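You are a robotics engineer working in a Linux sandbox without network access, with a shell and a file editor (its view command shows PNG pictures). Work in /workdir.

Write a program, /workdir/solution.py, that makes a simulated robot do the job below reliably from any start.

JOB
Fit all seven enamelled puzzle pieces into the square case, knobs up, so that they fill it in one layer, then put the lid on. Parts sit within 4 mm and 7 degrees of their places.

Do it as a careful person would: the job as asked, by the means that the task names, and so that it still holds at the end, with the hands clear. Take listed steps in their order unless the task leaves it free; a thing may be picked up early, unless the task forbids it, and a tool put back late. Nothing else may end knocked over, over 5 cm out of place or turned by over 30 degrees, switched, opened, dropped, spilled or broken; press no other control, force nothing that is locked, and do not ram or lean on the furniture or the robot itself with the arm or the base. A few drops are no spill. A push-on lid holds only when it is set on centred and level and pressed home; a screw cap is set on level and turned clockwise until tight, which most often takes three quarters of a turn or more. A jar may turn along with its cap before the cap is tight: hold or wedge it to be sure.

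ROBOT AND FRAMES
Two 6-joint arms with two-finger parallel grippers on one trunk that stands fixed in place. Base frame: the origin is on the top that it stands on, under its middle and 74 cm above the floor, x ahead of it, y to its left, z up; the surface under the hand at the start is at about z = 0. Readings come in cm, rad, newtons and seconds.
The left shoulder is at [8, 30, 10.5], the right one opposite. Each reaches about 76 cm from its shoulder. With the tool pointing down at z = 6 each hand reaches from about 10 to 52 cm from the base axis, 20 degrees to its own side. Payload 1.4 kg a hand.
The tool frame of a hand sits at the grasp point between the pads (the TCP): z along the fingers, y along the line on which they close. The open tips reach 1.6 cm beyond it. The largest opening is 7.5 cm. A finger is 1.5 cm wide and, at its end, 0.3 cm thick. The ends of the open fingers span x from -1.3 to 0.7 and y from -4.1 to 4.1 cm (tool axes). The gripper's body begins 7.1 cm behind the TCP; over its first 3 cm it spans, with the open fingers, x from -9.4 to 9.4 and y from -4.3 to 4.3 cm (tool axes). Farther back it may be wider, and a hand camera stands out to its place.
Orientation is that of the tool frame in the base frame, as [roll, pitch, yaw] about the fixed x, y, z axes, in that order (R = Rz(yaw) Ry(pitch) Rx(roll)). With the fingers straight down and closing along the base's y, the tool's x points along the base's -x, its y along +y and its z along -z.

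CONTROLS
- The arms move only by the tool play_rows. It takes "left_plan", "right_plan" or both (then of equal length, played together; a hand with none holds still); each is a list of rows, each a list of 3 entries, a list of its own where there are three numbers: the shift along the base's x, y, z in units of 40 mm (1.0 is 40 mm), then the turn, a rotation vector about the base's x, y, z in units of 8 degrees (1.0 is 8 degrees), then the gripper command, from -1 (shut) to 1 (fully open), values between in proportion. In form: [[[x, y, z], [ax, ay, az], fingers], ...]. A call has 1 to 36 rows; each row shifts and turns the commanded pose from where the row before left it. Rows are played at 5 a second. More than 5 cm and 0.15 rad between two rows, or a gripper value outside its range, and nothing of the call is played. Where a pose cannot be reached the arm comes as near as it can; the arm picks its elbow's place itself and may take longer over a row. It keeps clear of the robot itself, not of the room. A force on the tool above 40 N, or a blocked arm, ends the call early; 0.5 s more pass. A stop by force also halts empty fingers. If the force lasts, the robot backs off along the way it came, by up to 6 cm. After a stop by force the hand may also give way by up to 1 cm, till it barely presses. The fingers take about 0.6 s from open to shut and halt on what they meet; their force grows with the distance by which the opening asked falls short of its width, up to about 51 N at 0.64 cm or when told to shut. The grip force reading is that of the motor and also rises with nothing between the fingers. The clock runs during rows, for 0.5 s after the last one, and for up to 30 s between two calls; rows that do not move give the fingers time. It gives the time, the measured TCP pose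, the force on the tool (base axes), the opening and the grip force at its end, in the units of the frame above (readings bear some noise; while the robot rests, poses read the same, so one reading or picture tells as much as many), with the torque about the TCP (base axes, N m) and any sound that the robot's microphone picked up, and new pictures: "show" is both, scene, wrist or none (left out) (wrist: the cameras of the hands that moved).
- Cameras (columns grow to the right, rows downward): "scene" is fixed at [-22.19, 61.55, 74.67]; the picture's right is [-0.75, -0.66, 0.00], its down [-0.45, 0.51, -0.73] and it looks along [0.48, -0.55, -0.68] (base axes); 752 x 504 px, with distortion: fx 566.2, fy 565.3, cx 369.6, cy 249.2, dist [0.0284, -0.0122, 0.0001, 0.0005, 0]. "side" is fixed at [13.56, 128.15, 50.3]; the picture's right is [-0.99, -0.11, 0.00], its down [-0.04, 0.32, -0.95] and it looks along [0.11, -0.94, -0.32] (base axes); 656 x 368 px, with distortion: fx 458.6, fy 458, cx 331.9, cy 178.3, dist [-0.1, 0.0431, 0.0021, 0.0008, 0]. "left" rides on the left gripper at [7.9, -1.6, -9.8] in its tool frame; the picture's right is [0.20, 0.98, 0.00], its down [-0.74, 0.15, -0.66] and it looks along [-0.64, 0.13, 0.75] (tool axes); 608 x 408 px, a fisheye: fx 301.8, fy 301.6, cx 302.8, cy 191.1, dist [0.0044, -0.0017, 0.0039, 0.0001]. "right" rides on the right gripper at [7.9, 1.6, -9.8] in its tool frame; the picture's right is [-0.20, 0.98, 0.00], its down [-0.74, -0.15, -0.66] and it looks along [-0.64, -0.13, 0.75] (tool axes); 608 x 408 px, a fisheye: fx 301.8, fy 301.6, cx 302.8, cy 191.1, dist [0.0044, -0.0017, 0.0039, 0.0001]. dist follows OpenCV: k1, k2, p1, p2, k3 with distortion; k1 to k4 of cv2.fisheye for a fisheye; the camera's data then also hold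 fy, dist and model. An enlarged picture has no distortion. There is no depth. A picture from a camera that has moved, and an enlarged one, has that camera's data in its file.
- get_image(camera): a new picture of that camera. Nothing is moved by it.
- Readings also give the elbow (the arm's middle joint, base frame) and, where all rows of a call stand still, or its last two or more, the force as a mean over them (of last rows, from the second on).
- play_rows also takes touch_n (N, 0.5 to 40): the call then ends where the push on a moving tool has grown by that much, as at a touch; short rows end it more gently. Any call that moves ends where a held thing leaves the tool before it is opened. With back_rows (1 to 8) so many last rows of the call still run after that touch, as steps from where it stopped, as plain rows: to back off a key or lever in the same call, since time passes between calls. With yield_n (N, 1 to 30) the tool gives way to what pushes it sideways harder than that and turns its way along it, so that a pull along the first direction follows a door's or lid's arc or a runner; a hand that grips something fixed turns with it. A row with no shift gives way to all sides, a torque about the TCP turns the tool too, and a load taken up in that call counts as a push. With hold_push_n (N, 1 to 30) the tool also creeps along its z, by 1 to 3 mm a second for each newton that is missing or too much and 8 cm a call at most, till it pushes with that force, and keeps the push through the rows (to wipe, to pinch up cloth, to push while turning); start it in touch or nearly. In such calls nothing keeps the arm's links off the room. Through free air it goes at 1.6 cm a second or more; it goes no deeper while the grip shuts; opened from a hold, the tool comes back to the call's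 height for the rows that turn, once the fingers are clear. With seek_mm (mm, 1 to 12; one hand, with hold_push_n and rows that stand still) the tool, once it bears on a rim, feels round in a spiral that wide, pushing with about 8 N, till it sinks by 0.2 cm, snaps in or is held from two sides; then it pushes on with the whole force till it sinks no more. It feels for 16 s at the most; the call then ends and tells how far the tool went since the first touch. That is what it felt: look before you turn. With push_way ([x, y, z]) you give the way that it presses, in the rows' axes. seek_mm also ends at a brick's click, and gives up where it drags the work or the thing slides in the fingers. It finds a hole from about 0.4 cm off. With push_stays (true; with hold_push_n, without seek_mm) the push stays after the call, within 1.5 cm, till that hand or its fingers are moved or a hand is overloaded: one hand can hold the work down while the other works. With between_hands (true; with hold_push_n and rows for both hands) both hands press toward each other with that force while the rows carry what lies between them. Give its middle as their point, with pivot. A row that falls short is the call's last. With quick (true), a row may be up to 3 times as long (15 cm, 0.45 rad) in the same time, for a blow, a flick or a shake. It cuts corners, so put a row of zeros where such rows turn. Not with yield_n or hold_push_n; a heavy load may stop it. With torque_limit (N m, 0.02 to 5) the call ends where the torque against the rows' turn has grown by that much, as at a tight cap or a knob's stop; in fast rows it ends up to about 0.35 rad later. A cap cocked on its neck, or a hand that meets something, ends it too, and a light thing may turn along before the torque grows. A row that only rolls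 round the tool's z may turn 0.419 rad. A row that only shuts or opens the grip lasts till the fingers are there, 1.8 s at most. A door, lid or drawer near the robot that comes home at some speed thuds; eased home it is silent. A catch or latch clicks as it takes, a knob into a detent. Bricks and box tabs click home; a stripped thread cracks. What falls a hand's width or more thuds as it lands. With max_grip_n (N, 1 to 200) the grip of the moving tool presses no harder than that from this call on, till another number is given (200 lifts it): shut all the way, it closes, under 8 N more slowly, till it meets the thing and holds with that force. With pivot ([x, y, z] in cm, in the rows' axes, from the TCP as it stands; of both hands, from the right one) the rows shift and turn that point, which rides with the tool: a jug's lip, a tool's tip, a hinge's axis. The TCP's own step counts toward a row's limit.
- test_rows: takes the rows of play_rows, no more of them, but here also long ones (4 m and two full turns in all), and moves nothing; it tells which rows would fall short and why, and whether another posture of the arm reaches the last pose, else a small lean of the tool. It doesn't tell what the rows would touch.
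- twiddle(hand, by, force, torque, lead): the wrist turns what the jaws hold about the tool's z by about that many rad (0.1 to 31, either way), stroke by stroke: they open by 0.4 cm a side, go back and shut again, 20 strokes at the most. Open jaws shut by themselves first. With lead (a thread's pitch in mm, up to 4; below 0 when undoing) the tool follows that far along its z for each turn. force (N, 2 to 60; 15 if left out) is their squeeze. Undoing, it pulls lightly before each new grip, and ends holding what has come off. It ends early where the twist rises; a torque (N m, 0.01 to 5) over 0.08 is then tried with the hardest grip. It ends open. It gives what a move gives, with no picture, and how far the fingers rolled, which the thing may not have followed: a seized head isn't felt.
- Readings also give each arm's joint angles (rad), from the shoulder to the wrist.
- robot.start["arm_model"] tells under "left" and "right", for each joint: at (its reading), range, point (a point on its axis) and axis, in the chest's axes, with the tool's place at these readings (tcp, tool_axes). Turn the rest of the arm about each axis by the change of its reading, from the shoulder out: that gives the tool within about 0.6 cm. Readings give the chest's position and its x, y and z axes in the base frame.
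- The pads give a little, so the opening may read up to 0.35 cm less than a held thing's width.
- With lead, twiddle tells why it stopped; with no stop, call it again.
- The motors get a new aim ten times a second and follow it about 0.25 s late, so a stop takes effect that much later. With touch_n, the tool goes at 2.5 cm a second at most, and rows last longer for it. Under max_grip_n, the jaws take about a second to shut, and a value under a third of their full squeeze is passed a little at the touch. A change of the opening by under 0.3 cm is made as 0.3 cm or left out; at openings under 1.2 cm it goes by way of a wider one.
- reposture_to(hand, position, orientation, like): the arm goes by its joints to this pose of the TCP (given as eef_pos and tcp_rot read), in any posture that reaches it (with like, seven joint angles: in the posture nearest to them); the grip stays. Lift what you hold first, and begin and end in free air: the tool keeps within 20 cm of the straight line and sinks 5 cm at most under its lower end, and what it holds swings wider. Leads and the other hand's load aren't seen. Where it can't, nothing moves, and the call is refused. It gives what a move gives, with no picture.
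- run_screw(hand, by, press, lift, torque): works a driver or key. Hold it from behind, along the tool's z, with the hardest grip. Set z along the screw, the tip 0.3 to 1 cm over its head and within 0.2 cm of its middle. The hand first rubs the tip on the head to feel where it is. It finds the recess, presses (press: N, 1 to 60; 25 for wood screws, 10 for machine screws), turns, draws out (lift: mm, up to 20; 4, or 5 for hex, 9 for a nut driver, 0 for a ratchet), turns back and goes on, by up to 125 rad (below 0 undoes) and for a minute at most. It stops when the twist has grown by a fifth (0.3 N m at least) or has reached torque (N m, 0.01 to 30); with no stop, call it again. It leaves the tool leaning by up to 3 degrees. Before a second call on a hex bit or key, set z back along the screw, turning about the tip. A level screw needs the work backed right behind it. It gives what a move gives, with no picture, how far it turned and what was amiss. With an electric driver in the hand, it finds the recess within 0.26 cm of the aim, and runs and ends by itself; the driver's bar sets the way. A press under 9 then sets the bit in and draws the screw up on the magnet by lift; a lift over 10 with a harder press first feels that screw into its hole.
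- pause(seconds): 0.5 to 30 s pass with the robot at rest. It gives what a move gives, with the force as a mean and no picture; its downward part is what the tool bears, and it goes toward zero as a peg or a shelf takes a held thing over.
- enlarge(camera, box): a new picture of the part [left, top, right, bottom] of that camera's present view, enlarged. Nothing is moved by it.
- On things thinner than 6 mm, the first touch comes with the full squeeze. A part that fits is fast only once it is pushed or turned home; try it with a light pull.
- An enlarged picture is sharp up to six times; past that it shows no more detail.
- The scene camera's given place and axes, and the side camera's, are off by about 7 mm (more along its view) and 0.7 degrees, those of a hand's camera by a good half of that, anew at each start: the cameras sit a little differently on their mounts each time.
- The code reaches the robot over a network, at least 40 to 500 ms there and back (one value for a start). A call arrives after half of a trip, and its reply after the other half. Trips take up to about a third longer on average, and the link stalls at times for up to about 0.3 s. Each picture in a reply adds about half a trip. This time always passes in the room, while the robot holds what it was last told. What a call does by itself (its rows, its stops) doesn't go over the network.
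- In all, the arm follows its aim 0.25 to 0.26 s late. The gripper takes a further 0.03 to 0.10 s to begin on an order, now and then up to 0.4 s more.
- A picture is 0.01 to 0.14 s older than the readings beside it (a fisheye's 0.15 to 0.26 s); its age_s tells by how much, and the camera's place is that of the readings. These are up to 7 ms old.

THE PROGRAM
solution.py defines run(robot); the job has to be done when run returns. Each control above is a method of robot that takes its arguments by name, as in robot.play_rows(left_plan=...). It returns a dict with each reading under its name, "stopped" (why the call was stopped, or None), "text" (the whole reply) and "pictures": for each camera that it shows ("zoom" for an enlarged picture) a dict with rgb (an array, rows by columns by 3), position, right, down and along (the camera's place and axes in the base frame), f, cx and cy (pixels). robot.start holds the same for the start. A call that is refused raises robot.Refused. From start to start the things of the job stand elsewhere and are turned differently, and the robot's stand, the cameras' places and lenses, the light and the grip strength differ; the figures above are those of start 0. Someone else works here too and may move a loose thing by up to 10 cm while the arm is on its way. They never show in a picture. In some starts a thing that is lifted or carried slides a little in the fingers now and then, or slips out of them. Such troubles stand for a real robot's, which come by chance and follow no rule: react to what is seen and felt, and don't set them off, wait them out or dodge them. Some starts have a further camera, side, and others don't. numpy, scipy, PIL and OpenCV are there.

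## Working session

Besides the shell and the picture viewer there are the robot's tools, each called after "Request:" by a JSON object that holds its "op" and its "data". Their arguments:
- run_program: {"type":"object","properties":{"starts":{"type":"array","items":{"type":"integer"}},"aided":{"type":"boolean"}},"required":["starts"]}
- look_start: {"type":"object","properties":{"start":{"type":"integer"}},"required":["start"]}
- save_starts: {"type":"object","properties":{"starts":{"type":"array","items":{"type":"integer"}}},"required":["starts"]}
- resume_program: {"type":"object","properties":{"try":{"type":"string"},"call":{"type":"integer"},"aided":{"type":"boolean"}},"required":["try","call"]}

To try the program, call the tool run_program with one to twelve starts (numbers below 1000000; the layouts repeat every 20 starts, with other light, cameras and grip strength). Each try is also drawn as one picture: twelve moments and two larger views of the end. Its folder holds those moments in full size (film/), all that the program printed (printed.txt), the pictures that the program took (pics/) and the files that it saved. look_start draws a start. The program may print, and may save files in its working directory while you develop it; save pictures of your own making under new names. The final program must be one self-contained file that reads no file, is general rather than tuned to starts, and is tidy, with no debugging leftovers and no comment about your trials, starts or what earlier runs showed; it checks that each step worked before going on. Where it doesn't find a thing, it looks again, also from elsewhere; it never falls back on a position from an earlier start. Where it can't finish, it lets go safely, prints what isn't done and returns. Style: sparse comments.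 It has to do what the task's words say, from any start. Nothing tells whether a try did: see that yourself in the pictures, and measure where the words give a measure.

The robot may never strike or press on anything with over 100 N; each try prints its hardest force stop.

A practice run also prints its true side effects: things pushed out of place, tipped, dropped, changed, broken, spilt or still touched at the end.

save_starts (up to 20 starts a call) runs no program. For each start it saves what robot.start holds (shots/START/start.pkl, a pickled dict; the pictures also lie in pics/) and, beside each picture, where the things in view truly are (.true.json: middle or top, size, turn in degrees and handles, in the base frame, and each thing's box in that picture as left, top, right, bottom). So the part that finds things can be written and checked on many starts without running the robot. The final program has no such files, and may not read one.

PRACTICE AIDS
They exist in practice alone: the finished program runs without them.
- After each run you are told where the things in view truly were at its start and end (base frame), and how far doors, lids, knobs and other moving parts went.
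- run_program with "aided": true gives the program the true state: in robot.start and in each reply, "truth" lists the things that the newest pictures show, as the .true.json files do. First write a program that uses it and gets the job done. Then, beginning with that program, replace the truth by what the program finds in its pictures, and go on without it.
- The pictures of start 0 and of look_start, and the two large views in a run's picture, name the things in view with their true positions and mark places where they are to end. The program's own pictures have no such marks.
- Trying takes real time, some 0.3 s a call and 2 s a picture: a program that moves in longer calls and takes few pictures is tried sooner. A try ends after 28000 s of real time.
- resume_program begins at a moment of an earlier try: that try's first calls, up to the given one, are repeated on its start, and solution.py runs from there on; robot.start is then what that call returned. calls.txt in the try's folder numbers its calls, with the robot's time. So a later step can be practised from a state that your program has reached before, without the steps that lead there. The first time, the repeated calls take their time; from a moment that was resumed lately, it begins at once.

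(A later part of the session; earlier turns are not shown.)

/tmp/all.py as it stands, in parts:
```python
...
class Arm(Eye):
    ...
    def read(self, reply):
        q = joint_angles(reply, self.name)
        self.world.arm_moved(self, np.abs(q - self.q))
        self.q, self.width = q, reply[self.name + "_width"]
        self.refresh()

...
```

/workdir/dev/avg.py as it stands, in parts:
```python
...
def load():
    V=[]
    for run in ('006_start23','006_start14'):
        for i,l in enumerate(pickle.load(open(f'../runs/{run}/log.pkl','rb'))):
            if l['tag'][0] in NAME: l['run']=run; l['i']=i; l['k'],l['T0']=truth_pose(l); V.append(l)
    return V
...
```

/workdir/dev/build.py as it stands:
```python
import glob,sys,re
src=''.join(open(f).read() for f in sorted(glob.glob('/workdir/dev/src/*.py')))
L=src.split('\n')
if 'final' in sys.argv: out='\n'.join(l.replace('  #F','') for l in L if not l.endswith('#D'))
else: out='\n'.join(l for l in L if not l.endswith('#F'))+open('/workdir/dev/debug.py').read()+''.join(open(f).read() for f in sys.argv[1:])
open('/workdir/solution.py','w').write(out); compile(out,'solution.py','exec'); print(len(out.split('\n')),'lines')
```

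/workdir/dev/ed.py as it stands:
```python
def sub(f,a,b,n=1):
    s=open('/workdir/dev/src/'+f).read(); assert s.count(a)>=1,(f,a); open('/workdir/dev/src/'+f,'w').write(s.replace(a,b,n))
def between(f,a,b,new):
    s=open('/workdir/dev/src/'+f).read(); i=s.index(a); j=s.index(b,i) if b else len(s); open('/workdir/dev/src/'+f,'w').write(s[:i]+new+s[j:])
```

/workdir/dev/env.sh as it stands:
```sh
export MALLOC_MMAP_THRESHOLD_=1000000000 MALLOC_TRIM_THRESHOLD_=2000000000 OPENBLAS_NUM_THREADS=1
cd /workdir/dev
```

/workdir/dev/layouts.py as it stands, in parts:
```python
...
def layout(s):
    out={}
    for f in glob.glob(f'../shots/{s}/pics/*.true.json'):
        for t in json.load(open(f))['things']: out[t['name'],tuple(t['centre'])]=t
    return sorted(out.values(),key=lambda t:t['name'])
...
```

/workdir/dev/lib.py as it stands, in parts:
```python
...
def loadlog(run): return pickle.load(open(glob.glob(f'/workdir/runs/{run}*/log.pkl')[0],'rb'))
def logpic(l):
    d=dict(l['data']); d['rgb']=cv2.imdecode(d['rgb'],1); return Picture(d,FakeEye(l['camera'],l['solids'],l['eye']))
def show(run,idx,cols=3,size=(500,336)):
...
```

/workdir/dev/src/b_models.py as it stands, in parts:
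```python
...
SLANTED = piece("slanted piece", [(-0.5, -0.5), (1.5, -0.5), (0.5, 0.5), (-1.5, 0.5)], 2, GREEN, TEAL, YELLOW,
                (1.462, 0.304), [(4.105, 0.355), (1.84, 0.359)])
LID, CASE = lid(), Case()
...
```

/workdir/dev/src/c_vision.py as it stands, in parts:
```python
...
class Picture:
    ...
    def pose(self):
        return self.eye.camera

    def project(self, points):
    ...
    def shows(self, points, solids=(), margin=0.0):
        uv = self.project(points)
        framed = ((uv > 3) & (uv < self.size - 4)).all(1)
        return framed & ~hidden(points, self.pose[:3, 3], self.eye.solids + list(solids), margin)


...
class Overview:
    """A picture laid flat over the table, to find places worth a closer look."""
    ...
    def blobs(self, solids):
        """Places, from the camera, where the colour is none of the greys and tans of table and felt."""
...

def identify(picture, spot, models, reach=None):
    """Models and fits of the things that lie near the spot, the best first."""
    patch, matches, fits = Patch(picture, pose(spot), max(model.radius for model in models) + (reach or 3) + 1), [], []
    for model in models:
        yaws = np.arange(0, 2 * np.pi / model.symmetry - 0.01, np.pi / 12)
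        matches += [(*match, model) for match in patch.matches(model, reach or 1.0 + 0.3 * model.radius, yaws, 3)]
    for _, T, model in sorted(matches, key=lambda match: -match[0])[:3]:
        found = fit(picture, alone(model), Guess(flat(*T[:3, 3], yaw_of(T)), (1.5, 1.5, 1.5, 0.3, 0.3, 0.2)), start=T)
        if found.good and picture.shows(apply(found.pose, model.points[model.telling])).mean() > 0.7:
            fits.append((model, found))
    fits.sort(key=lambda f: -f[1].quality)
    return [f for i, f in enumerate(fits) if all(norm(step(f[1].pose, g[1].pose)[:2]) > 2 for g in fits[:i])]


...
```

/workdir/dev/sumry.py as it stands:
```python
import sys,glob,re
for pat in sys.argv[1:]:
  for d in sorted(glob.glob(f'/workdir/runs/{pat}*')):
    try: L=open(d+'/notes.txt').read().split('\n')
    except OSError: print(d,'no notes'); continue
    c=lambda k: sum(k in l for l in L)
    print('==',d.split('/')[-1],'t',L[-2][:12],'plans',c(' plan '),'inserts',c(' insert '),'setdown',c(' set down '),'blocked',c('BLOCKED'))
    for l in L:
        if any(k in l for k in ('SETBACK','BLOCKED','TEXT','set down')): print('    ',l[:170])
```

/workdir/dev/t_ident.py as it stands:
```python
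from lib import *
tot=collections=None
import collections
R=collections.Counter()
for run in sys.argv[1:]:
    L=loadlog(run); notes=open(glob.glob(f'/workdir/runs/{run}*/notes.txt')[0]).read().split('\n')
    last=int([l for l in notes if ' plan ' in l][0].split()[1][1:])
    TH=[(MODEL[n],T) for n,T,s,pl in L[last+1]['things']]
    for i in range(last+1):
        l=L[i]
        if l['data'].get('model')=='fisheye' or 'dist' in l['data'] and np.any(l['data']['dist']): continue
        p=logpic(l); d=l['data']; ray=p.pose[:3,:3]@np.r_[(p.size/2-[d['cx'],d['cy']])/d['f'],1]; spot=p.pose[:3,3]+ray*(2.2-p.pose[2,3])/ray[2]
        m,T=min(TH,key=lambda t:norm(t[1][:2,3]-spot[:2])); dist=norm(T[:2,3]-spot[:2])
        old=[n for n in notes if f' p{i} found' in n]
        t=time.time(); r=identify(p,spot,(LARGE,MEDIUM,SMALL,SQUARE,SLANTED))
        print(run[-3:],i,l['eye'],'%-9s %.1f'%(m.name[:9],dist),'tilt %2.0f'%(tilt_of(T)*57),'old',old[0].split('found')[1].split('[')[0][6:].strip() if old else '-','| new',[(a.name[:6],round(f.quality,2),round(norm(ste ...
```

```bash
. /workdir/dev/env.sh; python - <<'E'
s=open('t_ident.py').read()
s=s.replace("or 'dist' in l['data'] and np.any(l['data']['dist']): continue","or 'dist' in l['data'] and np.any(l['data']['dist']):\n            ov=logpic(l); B=[(ov.pose@b) for b in Overview(ov).blobs([])]; continue")
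s=s.replace("        m,T=min(TH","        sp=[(p.pose@inv(ov.pose)@b)[:3,3] for b in B]; s2=min(sp,key=lambda b:norm(b-spot),default=spot)\n        if norm(s2-spot)<6: spot=s2\n        m,T=min(TH")
s=s.replace("        old=","        if m in (CASE,LID) or dist>6: continue\n        old=")
s=s.replace("SQUARE,SLANTED))","SQUARE,SLANTED),REACH)").replace("for run in sys.argv[1:]","REACH=float(sys.argv[1]) or None\nfor run in sys.argv[2:]")
open('t_ident.py','w').write(s)
E
python t_ident.py 0 021_start200 021_start201 021_start202 021_start205 014 > /tmp/a.txt & python t_ident.py 3 021_start200 021_start201 021_start202 021_start205 014 > /tmp/b.txt; wait; paste /tmp/a.txt <(sed 's/.*| new//' /tmp/b.txt) | sed 's/np.float64//g' | cut -c1-170
```

```text
200 2 left slanted p 0.2 tilt  1 old slanted piece 0.83 | new [('slante', 0.93, (0.3))] 1.1s	 [('slante', 0.93, (0.3))] 1.1s
200 3 left large tri 2.2 tilt  0 old - | new [] 1.0s	 [] 1.1s
200 4 left medium tr 2.5 tilt 14 old medium triangle 0.84 | new [('medium', 0.98, (0.2))] 0.7s	 [('medium', 0.98, (0.2))] 0.7s
200 14 right small tri 0.6 tilt  3 old small triangle 0.99 | new [('small ', 0.89, (0.6))] 0.5s	 [('small ', 0.89, (0.6))] 0.5s
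200 15 right small tri 2.4 tilt  4 old small triangle 0.99 | new [('small ', 0.96, (0.6))] 0.5s	 [('small ', 0.96, (0.7))] 0.6s
200 17 left large tri 2.8 tilt  8 old large triangle 1.00 | new [('large ', 0.99, (0.1))] 0.5s	 [('large ', 0.99, (0.1))] 0.6s
200 18 left large tri 2.5 tilt  0 old - | new [('large ', 1.0, (1.4))] 0.5s	 [('large ', 1.0, (1.4))] 0.6s
200 19 left square    1.8 tilt 15 old square 1.00 | new [('square', 1.0, (0.4))] 0.7s	 [('square', 1.0, (0.4))] 0.7s
200 26 scene large tri 2.1 tilt  0 old large triangle 1.00 | new [('large ', 0.99, (1.0))] 0.6s	 [('large ', 0.99, (1.0))] 0.7s
201 2 left slanted p 1.9 tilt  3 old slanted piece 0.88 | new [('slante', 0.98, (1.0))] 0.6s	 [('slante', 0.98, (1.0))] 0.6s
201 3 left large tri 4.0 tilt  1 old - | new [] 0.6s	 [] 0.8s
201 4 left medium tr 0.7 tilt 10 old medium triangle 0.93 | new [('medium', 0.97, (1.3))] 0.6s	 [('medium', 0.97, (1.3))] 0.6s
201 12 right small tri 3.6 tilt  1 old - | new [] 0.5s	 [] 0.6s
201 16 right small tri 0.1 tilt  3 old small triangle 0.96 | new [('small ', 0.89, (0.4))] 0.5s	 [('small ', 0.89, (0.4))] 0.5s
201 18 left large tri 1.6 tilt  1 old - | new [] 0.5s	 [] 0.6s
201 19 left square    1.3 tilt  2 old square 1.00 | new [('square', 1.0, (0.1))] 0.6s	 [('square', 1.0, (0.1))] 0.6s
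201 21 left large tri 3.7 tilt 10 old - | new [] 0.5s	 [] 0.6s
201 22 left large tri 2.3 tilt 10 old - | new [] 0.5s	 [] 0.6s
201 27 scene large tri 3.2 tilt  1 old large triangle 0.89 | new [('large ', 0.99, (0.3))] 0.5s	 [('large ', 0.99, (0.3))] 0.6s
201 28 scene large tri 2.6 tilt 10 old large triangle 0.92 | new [('large ', 0.99, (0.1))] 0.5s	 [('large ', 0.99, (0.1))] 0.7s
201 29 scene small tri 0.8 tilt  1 old small triangle 0.99 | new [('small ', 0.84, (2.4))] 0.5s	 [('small ', 0.84, (2.4))] 0.6s
202 2 left large tri 1.9 tilt  0 old large triangle 0.99 | new [('large ', 1.0, (0.4))] 0.6s	 [('large ', 1.0, (0.4))] 0.7s
202 3 left slanted p 0.1 tilt  1 old slanted piece 0.68 | new [('slante', 0.98, (0.5))] 0.5s	 [('slante', 0.98, (0.5))] 0.6s
202 4 left medium tr 2.0 tilt  1 old medium triangle 0.63 | new [('medium', 0.92, (0.4))] 0.6s	 [('medium', 0.92, (0.4))] 0.7s
202 9 left medium tr 2.0 tilt  1 old - | new [('medium', 0.92, (0.4))] 0.6s	 [('medium', 0.92, (0.4))] 0.6s
202 13 right small tri 0.2 tilt  2 old small triangle 0.97 | new [('small ', 0.93, (0.4))] 0.5s	 [('small ', 0.93, (0.4))] 0.6s
202 14 right small tri 0.9 tilt  3 old small triangle 0.96 | new [('small ', 0.83, (1.5))] 0.5s	 [('small ', 0.83, (1.5))] 0.5s
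202 16 left large tri 3.0 tilt  8 old large triangle 0.57 | new [('large ', 0.89, (1.1))] 0.5s	 [('large ', 0.89, (1.1))] 0.6s
202 17 left square    2.7 tilt 14 old square 1.00 | new [('square', 1.0, (0.2))] 0.6s	 [('square', 1.0, (0.2))] 0.7s
205 4 left small tri 1.2 tilt 23 old small triangle 0.92 | new [('small ', 0.94, (3.9))] 0.6s	 [('small ', 0.94, (3.9))] 0.6s
205 5 left medium tr 3.1 tilt  1 old - | new [('medium', 0.97, (1.0))] 0.5s	 [('medium', 0.97, (1.0))] 0.6s
205 6 left medium tr 1.6 tilt  1 old - | new [('medium', 0.99, (1.0))] 0.5s	 [('medium', 0.99, (1.0))] 0.6s
205 9 right small tri 0.3 tilt 21 old small triangle 1.00 | new [('small ', 0.93, (0.7))] 0.5s	 [('small ', 0.93, (0.7))] 0.6s
205 11 left large tri 1.1 tilt  1 old large triangle 0.99 | new [('large ', 1.0, (0.2))] 0.6s	 [('large ', 1.0, (0.2))] 0.6s
205 12 left large tri 1.0 tilt  1 old large triangle 0.99 | new [('large ', 1.0, (0.2))] 0.6s	 [('large ', 1.0, (0.2))] 0.7s
205 13 left slanted p 1.6 tilt  2 old - | new [('slante', 0.98, (3.9))] 0.5s	 [('slante', 0.98, (3.9))] 0.5s
205 14 left square    0.3 tilt 13 old square 1.00 | new [('square', 1.0, (0.2))] 0.6s	 [('square', 1.0, (0.2))] 0.6s
205 15 left medium tr 1.8 tilt  1 old medium triangle 0.66 | new [('medium', 0.95, (0.3))] 0.7s	 [('medium', 0.95, (0.3))] 0.6s
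205 19 scene slanted p 4.0 tilt  2 old slanted piece 0.67 | new [('slante', 0.86, (4.5))] 0.5s	 [('slante', 0.86, (4.5))] 0.6s
014 2 left slanted p 0.7 tilt  1 old slanted piece 0.71 | new [('slante', 0.81, (1.1))] 0.5s	 [('slante', 0.81, (1.1))] 0.6s
014 3 left large tri 5.6 tilt  1 old - | new [] 0.5s	 [] 0.7s
014 4 left small tri 3.7 tilt  1 old small triangle 0.87 | new [('small ', 0.82, (2.7))] 0.5s	 [('small ', 0.82, (2.7))] 0.5s
014 5 left medium tr 1.9 tilt  1 old medium triangle 0.75 | new [('medium', 0.98, (0.7))] 0.5s	 [('medium', 0.98, (0.7))] 0.6s
014 6 left medium tr 2.6 tilt  1 old medium triangle 0.74 | new [('medium', 0.97, (0.7))] 0.6s	 [('medium', 0.97, (0.7))] 0.6s
014 11 right small tri 0.4 tilt  4 old small triangle 0.69 | new [('small ', 0.87, (1.8))] 0.5s	 [('small ', 0.87, (1.8))] 0.5s
014 13 left large tri 1.3 tilt 11 old large triangle 0.98 | new [('large ', 0.99, (0.2))] 0.5s	 [('large ', 0.99, (0.2))] 0.6s
014 14 left large tri 1.1 tilt  1 old - | new [] 0.6s	 [] 0.6s
014 15 left square    1.2 tilt  1 old square 1.00 | new [('square', 1.0, (0.4))] 0.6s	 [('square', 1.0, (0.4))] 0.7s
014 19 scene large tri 0.3 tilt  1 old large triangle 0.97 | new [('large ', 0.99, (0.0))] 0.5s	 [('large ', 0.99, (0.0))] 0.6s
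```

```bash
. /workdir/dev/env.sh; python - <<'E'
from ed import *
sub('c_vision.py','reach=None','reach=3.0'); sub('c_vision.py','(reach or 3)','reach'); sub('c_vision.py','reach or 1.0 + 0.3 * model.radius','reach')
E
python build.py; python -m pyflakes ../solution.py 2>&1 | head
```

```text
1545 lines
python3.13: No module named pyflakes
```

Request:
{"op": "run_program", "data": {"starts": [206,207,208,209]}}

```text
start 206: the program ran to its end; ended at 540 s after 332 calls; force stops 0; side effects: none; picture: runs/022_start206/film.png
truly, at the start (base frame, cm): square case middle [36.8, 4.6, 1.4], turned -165.0 degrees; large triangle middle [42.9, 30.3, 2.6], turned -13.0 degrees; large triangle middle [22.6, 42.1, 2.6], turned 104.0 degrees; medium triangle middle [39.5, 20.4, 2.6], turned -1.0 degrees; square block middle [43.9, 45.6, 2.3], turned 115.0 degrees; slanted block middle [34.1, 45.2, 2.5], turned 77.0 degrees; small triangle middle [24.7, -17.2, 2.6], turned -98.0 degrees; small triangle middle [21.0, -33.7, 2.6], turned 24.0 degrees; enamelled lid middle [43.2, -28.1, 3.5], turned -103.0 degrees; lid board middle [34.5, -24.6, 0.5], turned -98.0 degrees; puzzle board middle [35.7, 30.5, 0.5], turned -91.0 degrees
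truly, at the end (base frame, cm): square case middle [36.8, 4.6, 1.4], turned -165.0 degrees; large triangle middle [40.2, 5.3, 2.6], turned 104.0 degrees; large triangle middle [35.9, 7.9, 2.6], turned -166.0 degrees; medium triangle middle [32.9, -2.1, 2.6], turned 150.0 degrees; square block middle [33.3, 3.5, 2.6], turned -166.0 degrees; slanted block middle [39.9, -0.3, 2.6], turned 15.0 degrees; small triangle middle [30.8, 6.6, 2.6], turned -76.0 degrees; small triangle middle [37.2, 2.6, 2.6], turned 15.0 degrees; enamelled lid middle [36.8, 4.6, 4.7], turned 15.0 degrees
Done: all pieces are in the case and the lid is on.
real 366 s, 89 pictures, 0 setbacks

start 207: the program ran to its end; ended at 414 s after 186 calls; force stops 0; side effects: none; picture: runs/022_start207/film.png
truly, at the start (base frame, cm): square case middle [27.8, 20.3, 1.4], turned -95.0 degrees; large triangle middle [26.7, 44.6, 2.6], turned 36.0 degrees; large triangle middle [11.8, 60.8, 2.3], turned -159.0 degrees; medium triangle middle [33.7, 34.6, 2.6], turned -2.0 degrees; square block middle [40.7, 54.5, 2.3], turned 10.0 degrees; slanted block middle [14.2, 37.3, 2.6], turned -88.0 degrees; small triangle middle [20.3, -14.7, 2.6], turned 48.0 degrees; small triangle middle [0.4, -13.5, 1.7], turned 140.0 degrees; enamelled lid middle [36.9, -10.9, 3.5], turned -81.0 degrees; puzzle board middle [25.5, 45.0, 0.5], turned -90.0 degrees; lid board middle [29.6, -11.7, 0.5], turned -81.0 degrees
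truly, at the end (base frame, cm): square case middle [27.8, 20.3, 1.4], turned -95.0 degrees; large triangle middle [26.7, 44.6, 2.6], turned 36.0 degrees; large triangle middle [11.8, 60.8, 2.3], turned -159.0 degrees; medium triangle middle [33.7, 34.6, 2.6], turned -2.0 degrees; square block middle [40.7, 54.5, 2.3], turned 10.0 degrees; slanted block middle [14.2, 37.3, 2.6], turned -88.0 degrees; small triangle middle [20.3, -14.7, 2.6], turned 48.0 degrees; small triangle middle [0.4, -13.5, 1.7], turned 140.0 degrees; enamelled lid middle [36.9, -10.9, 3.5], turned -81.0 degrees
Setback: not found: small triangle.
Setback: not found: small triangle.
Setback: not found: small triangle.
Not done: a large triangle is not in its place.
Not done: a large triangle is not in its place.
Not done: a medium triangle is not in its place.
Not done: a slanted piece is not in its place.
Not done: a small triangle is not in its place.
Not done: a small triangle is not in its place.
Not done: a square is not in its place.
Not done: the lid is not on.
real 279 s, 106 pictures, 3 setbacks

start 208: the program ran to its end; ended at 620 s after 394 calls; force stops 0; side effects: none; picture: runs/022_start208/film.png
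truly, at the start (base frame, cm): square case middle [36.4, 19.2, 1.4], turned 13.0 degrees; large triangle middle [39.5, 51.3, 2.6], turned 101.0 degrees; large triangle middle [23.3, 60.4, 2.3], turned -5.0 degrees; medium triangle middle [44.5, 34.2, 2.6], turned -3.0 degrees; square block middle [50.9, 58.3, 2.5], turned 115.0 degrees; slanted block middle [25.0, 37.1, 2.6], turned -89.0 degrees; small triangle middle [26.7, -12.5, 2.6], turned -163.0 degrees; small triangle middle [9.1, -12.2, 1.7], turned -147.0 degrees; enamelled lid middle [46.9, -13.6, 3.5], turned 153.0 degrees; puzzle board middle [36.4, 44.7, 0.5], turned -91.0 degrees; lid board middle [38.7, -13.0, 0.5], turned -87.0 degrees
truly, at the end (base frame, cm): square case middle [36.4, 19.2, 1.4], turned 13.0 degrees; large triangle middle [40.0, 20.1, 2.6], turned 103.0 degrees; large triangle middle [35.5, 22.7, 2.6], turned -167.0 degrees; medium triangle middle [32.4, 12.7, 2.6], turned 148.0 degrees; square block middle [33.0, 18.3, 2.6], turned 103.0 degrees; slanted block middle [39.3, 14.4, 2.6], turned -167.0 degrees; small triangle middle [30.3, 21.5, 2.6], turned -77.0 degrees; small triangle middle [37.0, 17.5, 2.6], turned 13.0 degrees; enamelled lid middle [36.4, 19.2, 4.7], turned 103.0 degrees
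Setback: the case is not seen where it stood.
Setback: the medium triangle is not seen where it lay.
Done: all pieces are in the case and the lid is on.
real 422 s, 119 pictures, 2 setbacks

start 209: the program ran to its end; ended at 435 s after 337 calls; force stops 0; side effects: none; picture: runs/022_start209/film.png
truly, at the start (base frame, cm): square case middle [33.1, 18.7, 1.4], turned -92.0 degrees; large triangle middle [46.8, 43.2, 2.6], turned -176.0 degrees; large triangle middle [20.2, 60.4, 2.2], turned -29.0 degrees; medium triangle middle [44.9, 35.4, 2.6], turned 0.0 degrees; square block middle [36.7, 58.0, 2.6], turned -90.0 degrees; slanted block middle [25.3, 37.2, 2.6], turned -86.0 degrees; small triangle middle [31.7, -2.0, 2.6], turned 119.0 degrees; small triangle middle [10.4, -4.9, 1.7], turned -129.0 degrees; enamelled lid middle [45.2, -7.5, 3.5], turned -95.0 degrees; puzzle board middle [36.2, 45.4, 0.5], turned -88.0 degrees; lid board middle [37.6, -7.3, 0.5], turned -92.0 degrees
truly, at the end (base frame, cm): square case middle [33.1, 18.7, 1.4], turned -92.0 degrees; large triangle middle [33.2, 22.2, 2.6], turned 178.0 degrees; large triangle middle [29.5, 18.6, 2.6], turned -92.0 degrees; medium triangle middle [38.4, 13.0, 2.6], turned -137.0 degrees; square block middle [33.0, 14.9, 2.6], turned -1.0 degrees; slanted block middle [38.5, 20.2, 2.6], turned -92.0 degrees; small triangle middle [29.2, 13.2, 2.6], turned -1.0 degrees; enamelled lid middle [33.1, 18.6, 4.7], turned -91.0 degrees
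Done: all pieces are in the case and the lid is on.
real 316 s, 99 pictures, 0 setbacks
```

```bash
. /workdir/dev/env.sh; python sumry.py 022; grep -c . ../runs/022_start209/notes.txt; tail -42 ../runs/022_start209/notes.txt | grep -v -e steer -e lower -e expects | cut -c1-140; python - <<'E'
from lib import *
L=loadlog('022_start207'); idx=[i for i,l in enumerate(L) if l['data'].get('model')=='fisheye' or np.any(l['data'].get('dist',0))]
out=[]
for i in idx[:26]:
    p=logpic(L[i]); print(i,L[i]['eye'],p.project(np.array([0.4,-13.5,1.8])).round(),p.shows(np.array([[0.4,-13.5,1.8]])),end=' | ')
print(); show('022_start207',idx[:20],5,(320,215))
E
```

```text
== 022_start206 t  540.1 p88 E plans 8 inserts 7 setdown 0 blocked 0
== 022_start207 t  413.9 p105  plans 0 inserts 0 setdown 0 blocked 0
      144.5 p42 SETBACK not found: small triangle
      276.1 p74 SETBACK not found: small triangle
      408.2 p105 SETBACK not found: small triangle
== 022_start208 t  620.0 p118  plans 11 inserts 7 setdown 1 blocked 0
      109.5 p33 SETBACK the case is not seen where it stood
      203.4 p50 SETBACK the medium triangle is not seen where it lay
      542.1 p105 set down lid [33.42 -2.84 5.57]
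== 022_start209 t  434.6 p98 E plans 8 inserts 7 setdown 0 blocked 0
425
 391.2 p88 track lid True 1.00 410
 399.2 p88 gripped 2.08 [-0.04 0.04 -0.15 -0.00 0.01 -0.00]
 400.8 p89 hold True 0.99 393 [-0.03 -0.01 0.09 -0.37 0.28 -0.16] [-0.27 -0.02 1.09]
 403.9 p90 hold True 0.96 380 [-0.01 -0.01 0.01 -0.24 0.03 -0.09] [-0.27 -0.02 1.09]
 403.9 p91 track case True 0.85 338
 405.9 p92 hold True 0.97 383 [-0.00 -0.01 0.00 -0.16 0.05 -0.04] [-0.27 -0.02 1.10]
 405.9 p93 track case True 0.88 144
 408.9 p94 hold True 0.98 390 [0.00 -0.00 -0.00 -0.11 0.00 -0.03] [-0.27 -0.03 1.10]
 408.9 p95 track case True 0.81 187
 413.6 p96 hold True 0.98 387 [-0.00 -0.00 0.00 -0.06 0.03 -0.02] [-0.27 -0.03 1.10]
 413.6 p96 align [0.08 -0.05 -0.01] 0.11
 424.9 p97 hold True 0.99 388 [-0.02 0.02 0.00 -0.67 -1.02 0.05] [-0.27 -0.01 1.11]
 424.9 p97 lid [-0.01 -0.10 -0.10 -0.01] [-0.03 -0.06 -0.05]
 429.9 p98 track lid True 0.97 404
 429.9 p98 lid [0.00 0.02 0.17 0.16] [-0.05 -0.03 0.09]
 434.6 p98 END real 316 s errors [0.00 -0.13 0.08 -0.83 0.41 -0.76 -0.00 -0.00 0.00 -0.00 0.00 -0.00 0.17 -0.05 -0.32 -0.21 0.14 0.01 -1.12 
0 left [593.  73.] [ True] | 4 right [ 16. 225.] [ True] | 5 right [-142.   -8.] [False] | 6 left [ 765. -279.] [False] | 12 left [141. 563.] [False] | 14 right [551. 460.] [False] | 15 scene [384. 159.] [ True] | 21 side [489. 227.] [ True] | 22 left [541. -43.] [False] | 26 right [ 42. 158.] [ True] | 27 right [-110.   95.] [False] | 28 left [777. -85.] [False] | 29 left [-115. -291.] [False] | 30 right [ 502. -396.] [False] | 31 scene [384. 159.] [ True] | 38 side [489. 227.] [ True] | 39 left [615.  29.] [False] | 40 right [  2. 172.] [False] | 41 right [573. 364.] [ True] | 42 left [ 92. 461.] [False] | 43 left [597.  70.] [ True] | 44 right [ -4. 210.] [False] | 45 right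 [-131.  -26.] [False] | 46 left [ 781. -267.] [False] | 47 left [130. 565.] [False] | 48 right [532. 461.] [False] | 
```

View /tmp/m.png

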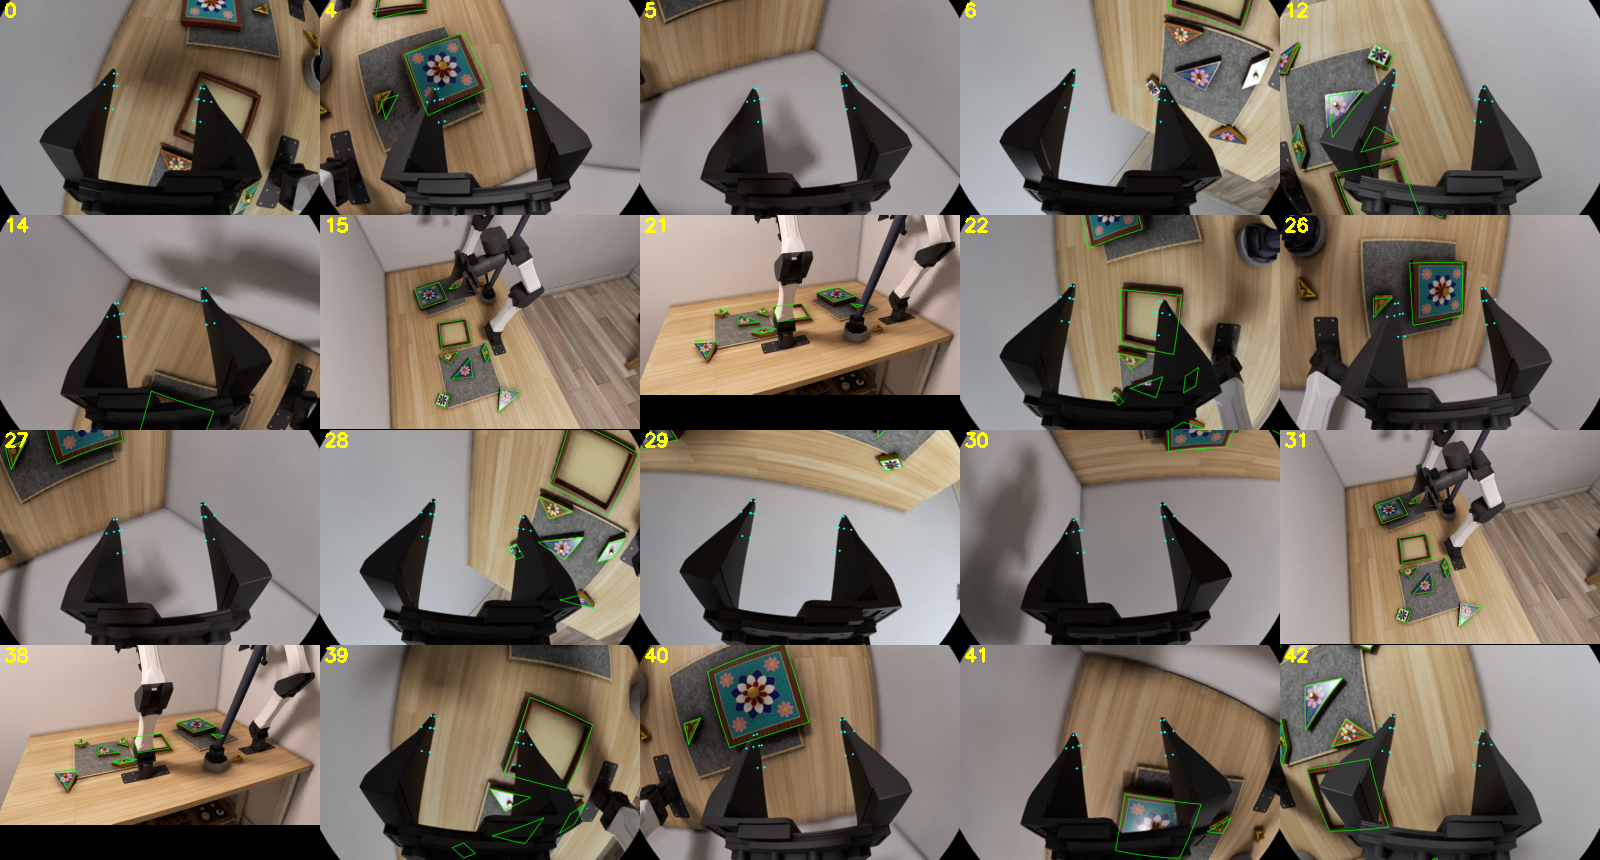

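```bash
. /workdir/dev/env.sh; cat layouts.py; cat t_plan2.py; cat t_post.py; python - <<'E'
import json,glob,numpy as np
for s in range(20):
    T={}
    for f in glob.glob(f'/workdir/shots/{s}/pics/*.true.json'):
        d=json.load(open(f)); d=d if isinstance(d,list) else d.get('things',d)
        for t in d:
            c=t.get('centre') or t.get('middle'); T[(t['name'],tuple(np.round(c)))]=c
    P=[(k[0][:3],v) for k,v in T.items() if 'board' not in k[0]]
    print(s,len(P),[(n,round(v[0]),round(v[1])) for n,v in P if v[0]<18 or v[0]>50 or abs(v[1])>50])
E
```

```text
import json,glob,pickle
from vis0 import *
def layout(s):
    out={}
    for f in glob.glob(f'../shots/{s}/pics/*.true.json'):
        for t in json.load(open(f))['things']: out[t['name'],tuple(t['centre'])]=t
    return sorted(out.values(),key=lambda t:t['name'])
if __name__=='__main__':
    for s in range(20):
        L=layout(s); p=pickle.load(open(f'../shots/{s}/start.pkl','rb'))
        print(s,'side' if 'side' in p['pictures'] else '',' '.join(f"{NAME[t['name']][:3]}({t['centre'][0]:.0f},{t['centre'][1]:.0f},{t['yaw']:.0f}"+(f",t{t['tilt']}" if t['tilt'] else '')+')' for t in L if t['name'] in NAME))
from t_plan import *
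class A:
    def __init__(s,n): s.name=n; s.offsets=np.zeros(6)
arms=[A('left'),A('right')]
for s in range(20):
    w=World()
    for m,T in layout(s):
        t=next(t for t in w.things if t.model is m and not t.sure); w.anchor(t,T)
    t0=time.time(); slots=choose_pattern(w,arms); out=[]
    on=[(t.model.name,[o.model.name for o in w.lying_on(t)]) for t in w.things if t.sure and w.lying_on(t)]
    for i,(m,P) in enumerate(slots):
        try: p=plan_pick(w,arms,[t for t in w.loose() if t.model is m and t.sure],w.case.pose@P)
        except Setback as e: out.append('X'); continue
        p.thing.place=P; p.thing.slot=i; w.carry_along(); out.append('%s%.1f/%d'%(p.arm.name[0],p.cost,np.degrees(LEANS[p.grasp[1]]).round()))
    p=plan_pick(w,arms,[w.lid],w.case.pose@pose(LID_TOP*UP)); out.append('%s%.1f/%d'%(p.arm.name[0],p.cost,np.degrees(LEANS[p.grasp[1]]).round()))
    print(s,' '.join(out),on,'%.1fs'%(time.time()-t0))
from lib import *
S=pickle.load(open('../shots/0/start.pkl','rb')); side='left'
M=inv(tcp(S,side))@campose(S['pictures'][side]); print(M)
G=np.array([(x,y,2.) for x in np.arange(-2,57,3.) for y in np.arange(-6,68,3.) if 12<np.hypot(x-6,y-30)<56 and np.hypot(x,y)>8])
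body=np.array([(x,y,z) for x in(-9.4,3) for y in(-4.3,4.3) for z in(-18,-5.5)])
hs=[solid(c) for c in finger_corners(1.5)]+[solid(body)]
box=np.array([(x,y,z) for x in(-9.4,9.4) for y in(-4.3,4.3) for z in(-12,-7.1)]+[(0,0,1.6)])
rng=np.random.default_rng(0); Q=[];V=[]
while len(Q)<5000:
    q=np.round([rng.uniform(-1.2,.6),rng.uniform(-.5,.7),rng.uniform(.6,1.8),rng.uniform(1.0,1.45),rng.uniform(-1.2,1.2),rng.uniform(-1.95,1.95)],1)
    T=forward(side,q); B=apply(T,box)
    if B[:,2].min()<16 or B[:,1].max()>39 or B[:,1].min()<6 or B[:,0].max()>52 or np.hypot(B[:,0],B[:,1]).min()<12: continue
    pic=Picture(S['pictures'][side],T@M,[s@inv(T) for s in hs]); d=G-pic.pose[:3,3]; D=norm(d,axis=1); c=-d[:,2]/D
    v=np.all([pic.shows(G+o) for o in([3,0,0],[-3,0,0],[0,3,0],[0,-3,0])],0)
    Q.append(q); V.append(v*np.clip((c-.5)/.22,0,1)*np.clip((62-D)/12,0,1))
Q=np.array(Q);V=np.array(V)
for n in (2,3,4,5):
    sel=list(range(n))
    for it in range(5):
        for j in range(n):
            rest=np.prod([1-.8*V[k] for i,k in enumerate(sel) if i!=j],0); sel[j]=((1-.8*V)*rest).sum(1).argmin()
    print(n,(V[sel].max(0)>.7).mean(),(V[sel].max(0)>.3).mean())
    for k in sel:
        C=forward(side,Q[k])@M; w=V[k]/V[k].sum(); print('  ',Q[k],'eye',C[:3,3],'along',C[:3,2],'cover %.2f'%V[k].mean(),w@G[:,:2])
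0 9 [('med', 52, 21)]
1 9 [('med', 50, 11), ('squ', 50, 31)]
2 9 [('sma', 13, -40)]
3 9 []
4 10 [('squ', 50, 16), ('sma', 7, -51), ('sma', 25, -61), ('ena', 46, -57)]
5 9 [('lar', 23, 52), ('squ', 51, 44)]
6 9 []
7 10 [('lar', 12, 61), ('squ', 41, 54), ('sla', 14, 37), ('sma', 0, -14), ('lar', 25, 62)]
8 9 [('lar', 40, 51), ('lar', 23, 60), ('squ', 51, 58), ('sma', 9, -12)]
9 9 [('lar', 20, 60), ('squ', 37, 58), ('sma', 10, -5)]
10 9 []
11 9 [('med', 51, 0), ('squ', 51, 15), ('sma', 9, -55)]
12 9 [('sma', 20, -52)]
13 9 []
14 9 []
15 9 [('sma', 10, -49), ('sma', 27, -51), ('ena', 50, -57)]
16 11 [('lar', 15, 13), ('squ', 51, 19), ('sma', 23, -50), ('ena', 51, -46)]
17 9 [('squ', 50, 29), ('sma', 24, -50)]
18 9 [('squ', 51, 26)]
19 9 []
```

```bash
. /workdir/dev/env.sh; python - <<'E'
from layouts import layout
for s in (4,7,16): print(s,[(t['name'],t['centre'][:2]) for t in layout(s)])
E
awk '($1>85 && $1<135) || ($1>190 && $1<225)' ../runs/022_start208/notes.txt | grep -v -e steer -e lower | cut -c1-140; python -c "
from lib import *
show('022_start208',[32,33,34,49,50,51],3)"
```

```text
4 [('enamelled lid', [46.5, -57.4]), ('large petal', [35.3, 31.1]), ('large triangle', [36.5, 5.1]), ('large triangle', [29.0, 19.1]), ('lid board', [36.7, -49.6]), ('medium triangle', [44.0, -4.5]), ('puzzle board', [35.2, 5.4]), ('slanted block', [24.4, -2.9]), ('small triangle', [6.7, -51.2]), ('small triangle', [25.4, -61.3]), ('square block', [50.2, 16.3]), ('square case', [29.8, -21.1])]
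7 [('enamelled lid', [36.9, -10.9]), ('large petal', [25.3, 62.5]), ('large triangle', [26.7, 44.6]), ('large triangle', [11.8, 60.8]), ('lid board', [29.6, -11.7]), ('medium triangle', [33.7, 34.6]), ('puzzle board', [25.5, 45.0]), ('slanted block', [14.2, 37.3]), ('small triangle', [20.3, -14.7]), ('small triangle', [0.4, -13.5]), ('square block', [40.7, 54.5]), ('square case', [27.8, 20.3])]
16 [('enamelled lid', [50.9, -46.4]), ('large petal', [35.3, 32.5]), ('large petal', [45.3, 32.5]), ('large triangle', [38.9, 13.2]), ('large triangle', [15.3, 13.1]), ('lid board', [39.3, -39.5]), ('medium triangle', [47.7, 1.6]), ('puzzle board', [39.6, 13.9]), ('slanted block', [28.6, 5.9]), ('small triangle', [25.9, -33.0]), ('small triangle', [23.4, -50.4]), ('square block', [50.9, 18.8]), ('square case', [30.7, -11.0])]
  85.1 p28 track lid True 0.78 291
  85.1 p28 expects left lid 0.78 [-0.39 -0.30 0.36 -1.00 -0.09 -0.50] 1.98
  85.1 p28 track medium triangle True 0.69 88
  85.1 p28 expects left medium triangle 0.69 [0.08 0.12 -0.02 -0.81 0.50 -0.31] 0.34
  85.1 p29 found left case 0.90 [36.18 19.53 0.28] [False]
  85.1 p29 plan large triangle left 0.02 0 [270.00 -7.00] [39.69 51.97 2.85]
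  91.8 p30 track large triangle True 0.99 155
  91.8 p30 expects left large triangle 0.99 [-0.59 0.46 -0.32 0.66 0.57 -0.04] 6.22
  94.3 p31 track large triangle True 0.97 140
  94.3 p31 expects left large triangle 0.97 [-0.09 0.06 0.04 0.47 0.12 0.24] 1.85
 103.4 p31 gripped 1.18 [0.04 0.00 -0.02 0.00 0.01 -0.00]
 105.2 p32 hold True 0.98 137 [-0.03 0.03 -0.04 -0.30 0.26 0.19] [-0.23 0.03 0.90]
 109.5 p33 track case False 0.62 55
 109.5 p33 SETBACK the case is not seen where it stood
 112.1 p34 track medium triangle False 0.00 0
 112.1 p34 track square True 0.72 83
 112.1 p34 expects left square 0.72 [-0.14 -0.08 -0.02 0.57 -2.24 -0.98] 2.52
 112.1 p35 found left case 1.00 [35.88 19.44 -0.03] [False]
 116.1 p36 track case True 0.54 50
 116.1 p36 expects left case 0.54 [-0.02 -0.11 0.04 0.21 0.48 -0.48] 1.03
 116.1 p36 insert large triangle [0.06 0.00] [-0.10 0.00] 0.19
 119.6 p37 hold True 0.99 138 [0.01 -0.00 -0.01 -0.12 0.07 -0.04] [-0.24 0.04 0.91]
 119.6 p38 track case False 0.53 45
 119.6 p38 expects left case 0.53 [0.41 0.07 -0.11 3.03 1.01 0.05] 0.74
 119.6 p38 expects left case 0.53 [0.41 0.07 -0.11 3.03 1.01 0.05] 0.74
 119.6 p38 align [0.05 -0.11 0.08] 0.13
 193.9 p48 track case True 0.88 274
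 193.9 p48 expects left case 0.88 [-0.01 0.05 -0.02 0.94 0.18 0.43] 3.90
 193.9 p48 seated large triangle True 1.00 [0.12 0.05] 0.47 rise 0.02
 193.9 p48 seated large triangle True 0.99 [0.01 0.09] 0.16 rise 0.07
 193.9 p48 plan medium triangle left 0.00 0 [90.00 0.00] [43.85 34.20 2.51]
 200.7 p49 track medium triangle True 0.61 81
 200.7 p49 expects left medium triangle 0.61 [-0.06 0.07 -0.07 0.61 0.18 0.12] 0.36
 203.4 p50 track medium triangle False 0.53 69
 203.4 p50 SETBACK the medium triangle is not seen where it lay
 206.2 p51 track case True 0.92 281
 206.2 p51 expects left case 0.92 [-0.07 -0.11 -0.01 0.06 1.35 -0.15] 3.40
 206.2 p52 found left medium triangle 0.88 [43.85 34.22 2.51] [False]
 206.2 p52 plan medium triangle left 0.00 0 [270.00 0.00] [43.85 34.22 2.51]
 215.0 p53 track medium triangle True 0.89 119
 215.0 p53 expects left medium triangle 0.89 [0.04 -0.05 0.15 0.85 0.36 -0.32] 0.82
 217.5 p54 track medium triangle True 0.86 100
 217.5 p54 expects left medium triangle 0.86 [0.03 -0.03 0.13 0.68 0.36 -0.26] 0.90
 223.8 p54 gripped 1.15 [0.01 -0.01 -0.07 -0.01 -0.00 0.00]
```

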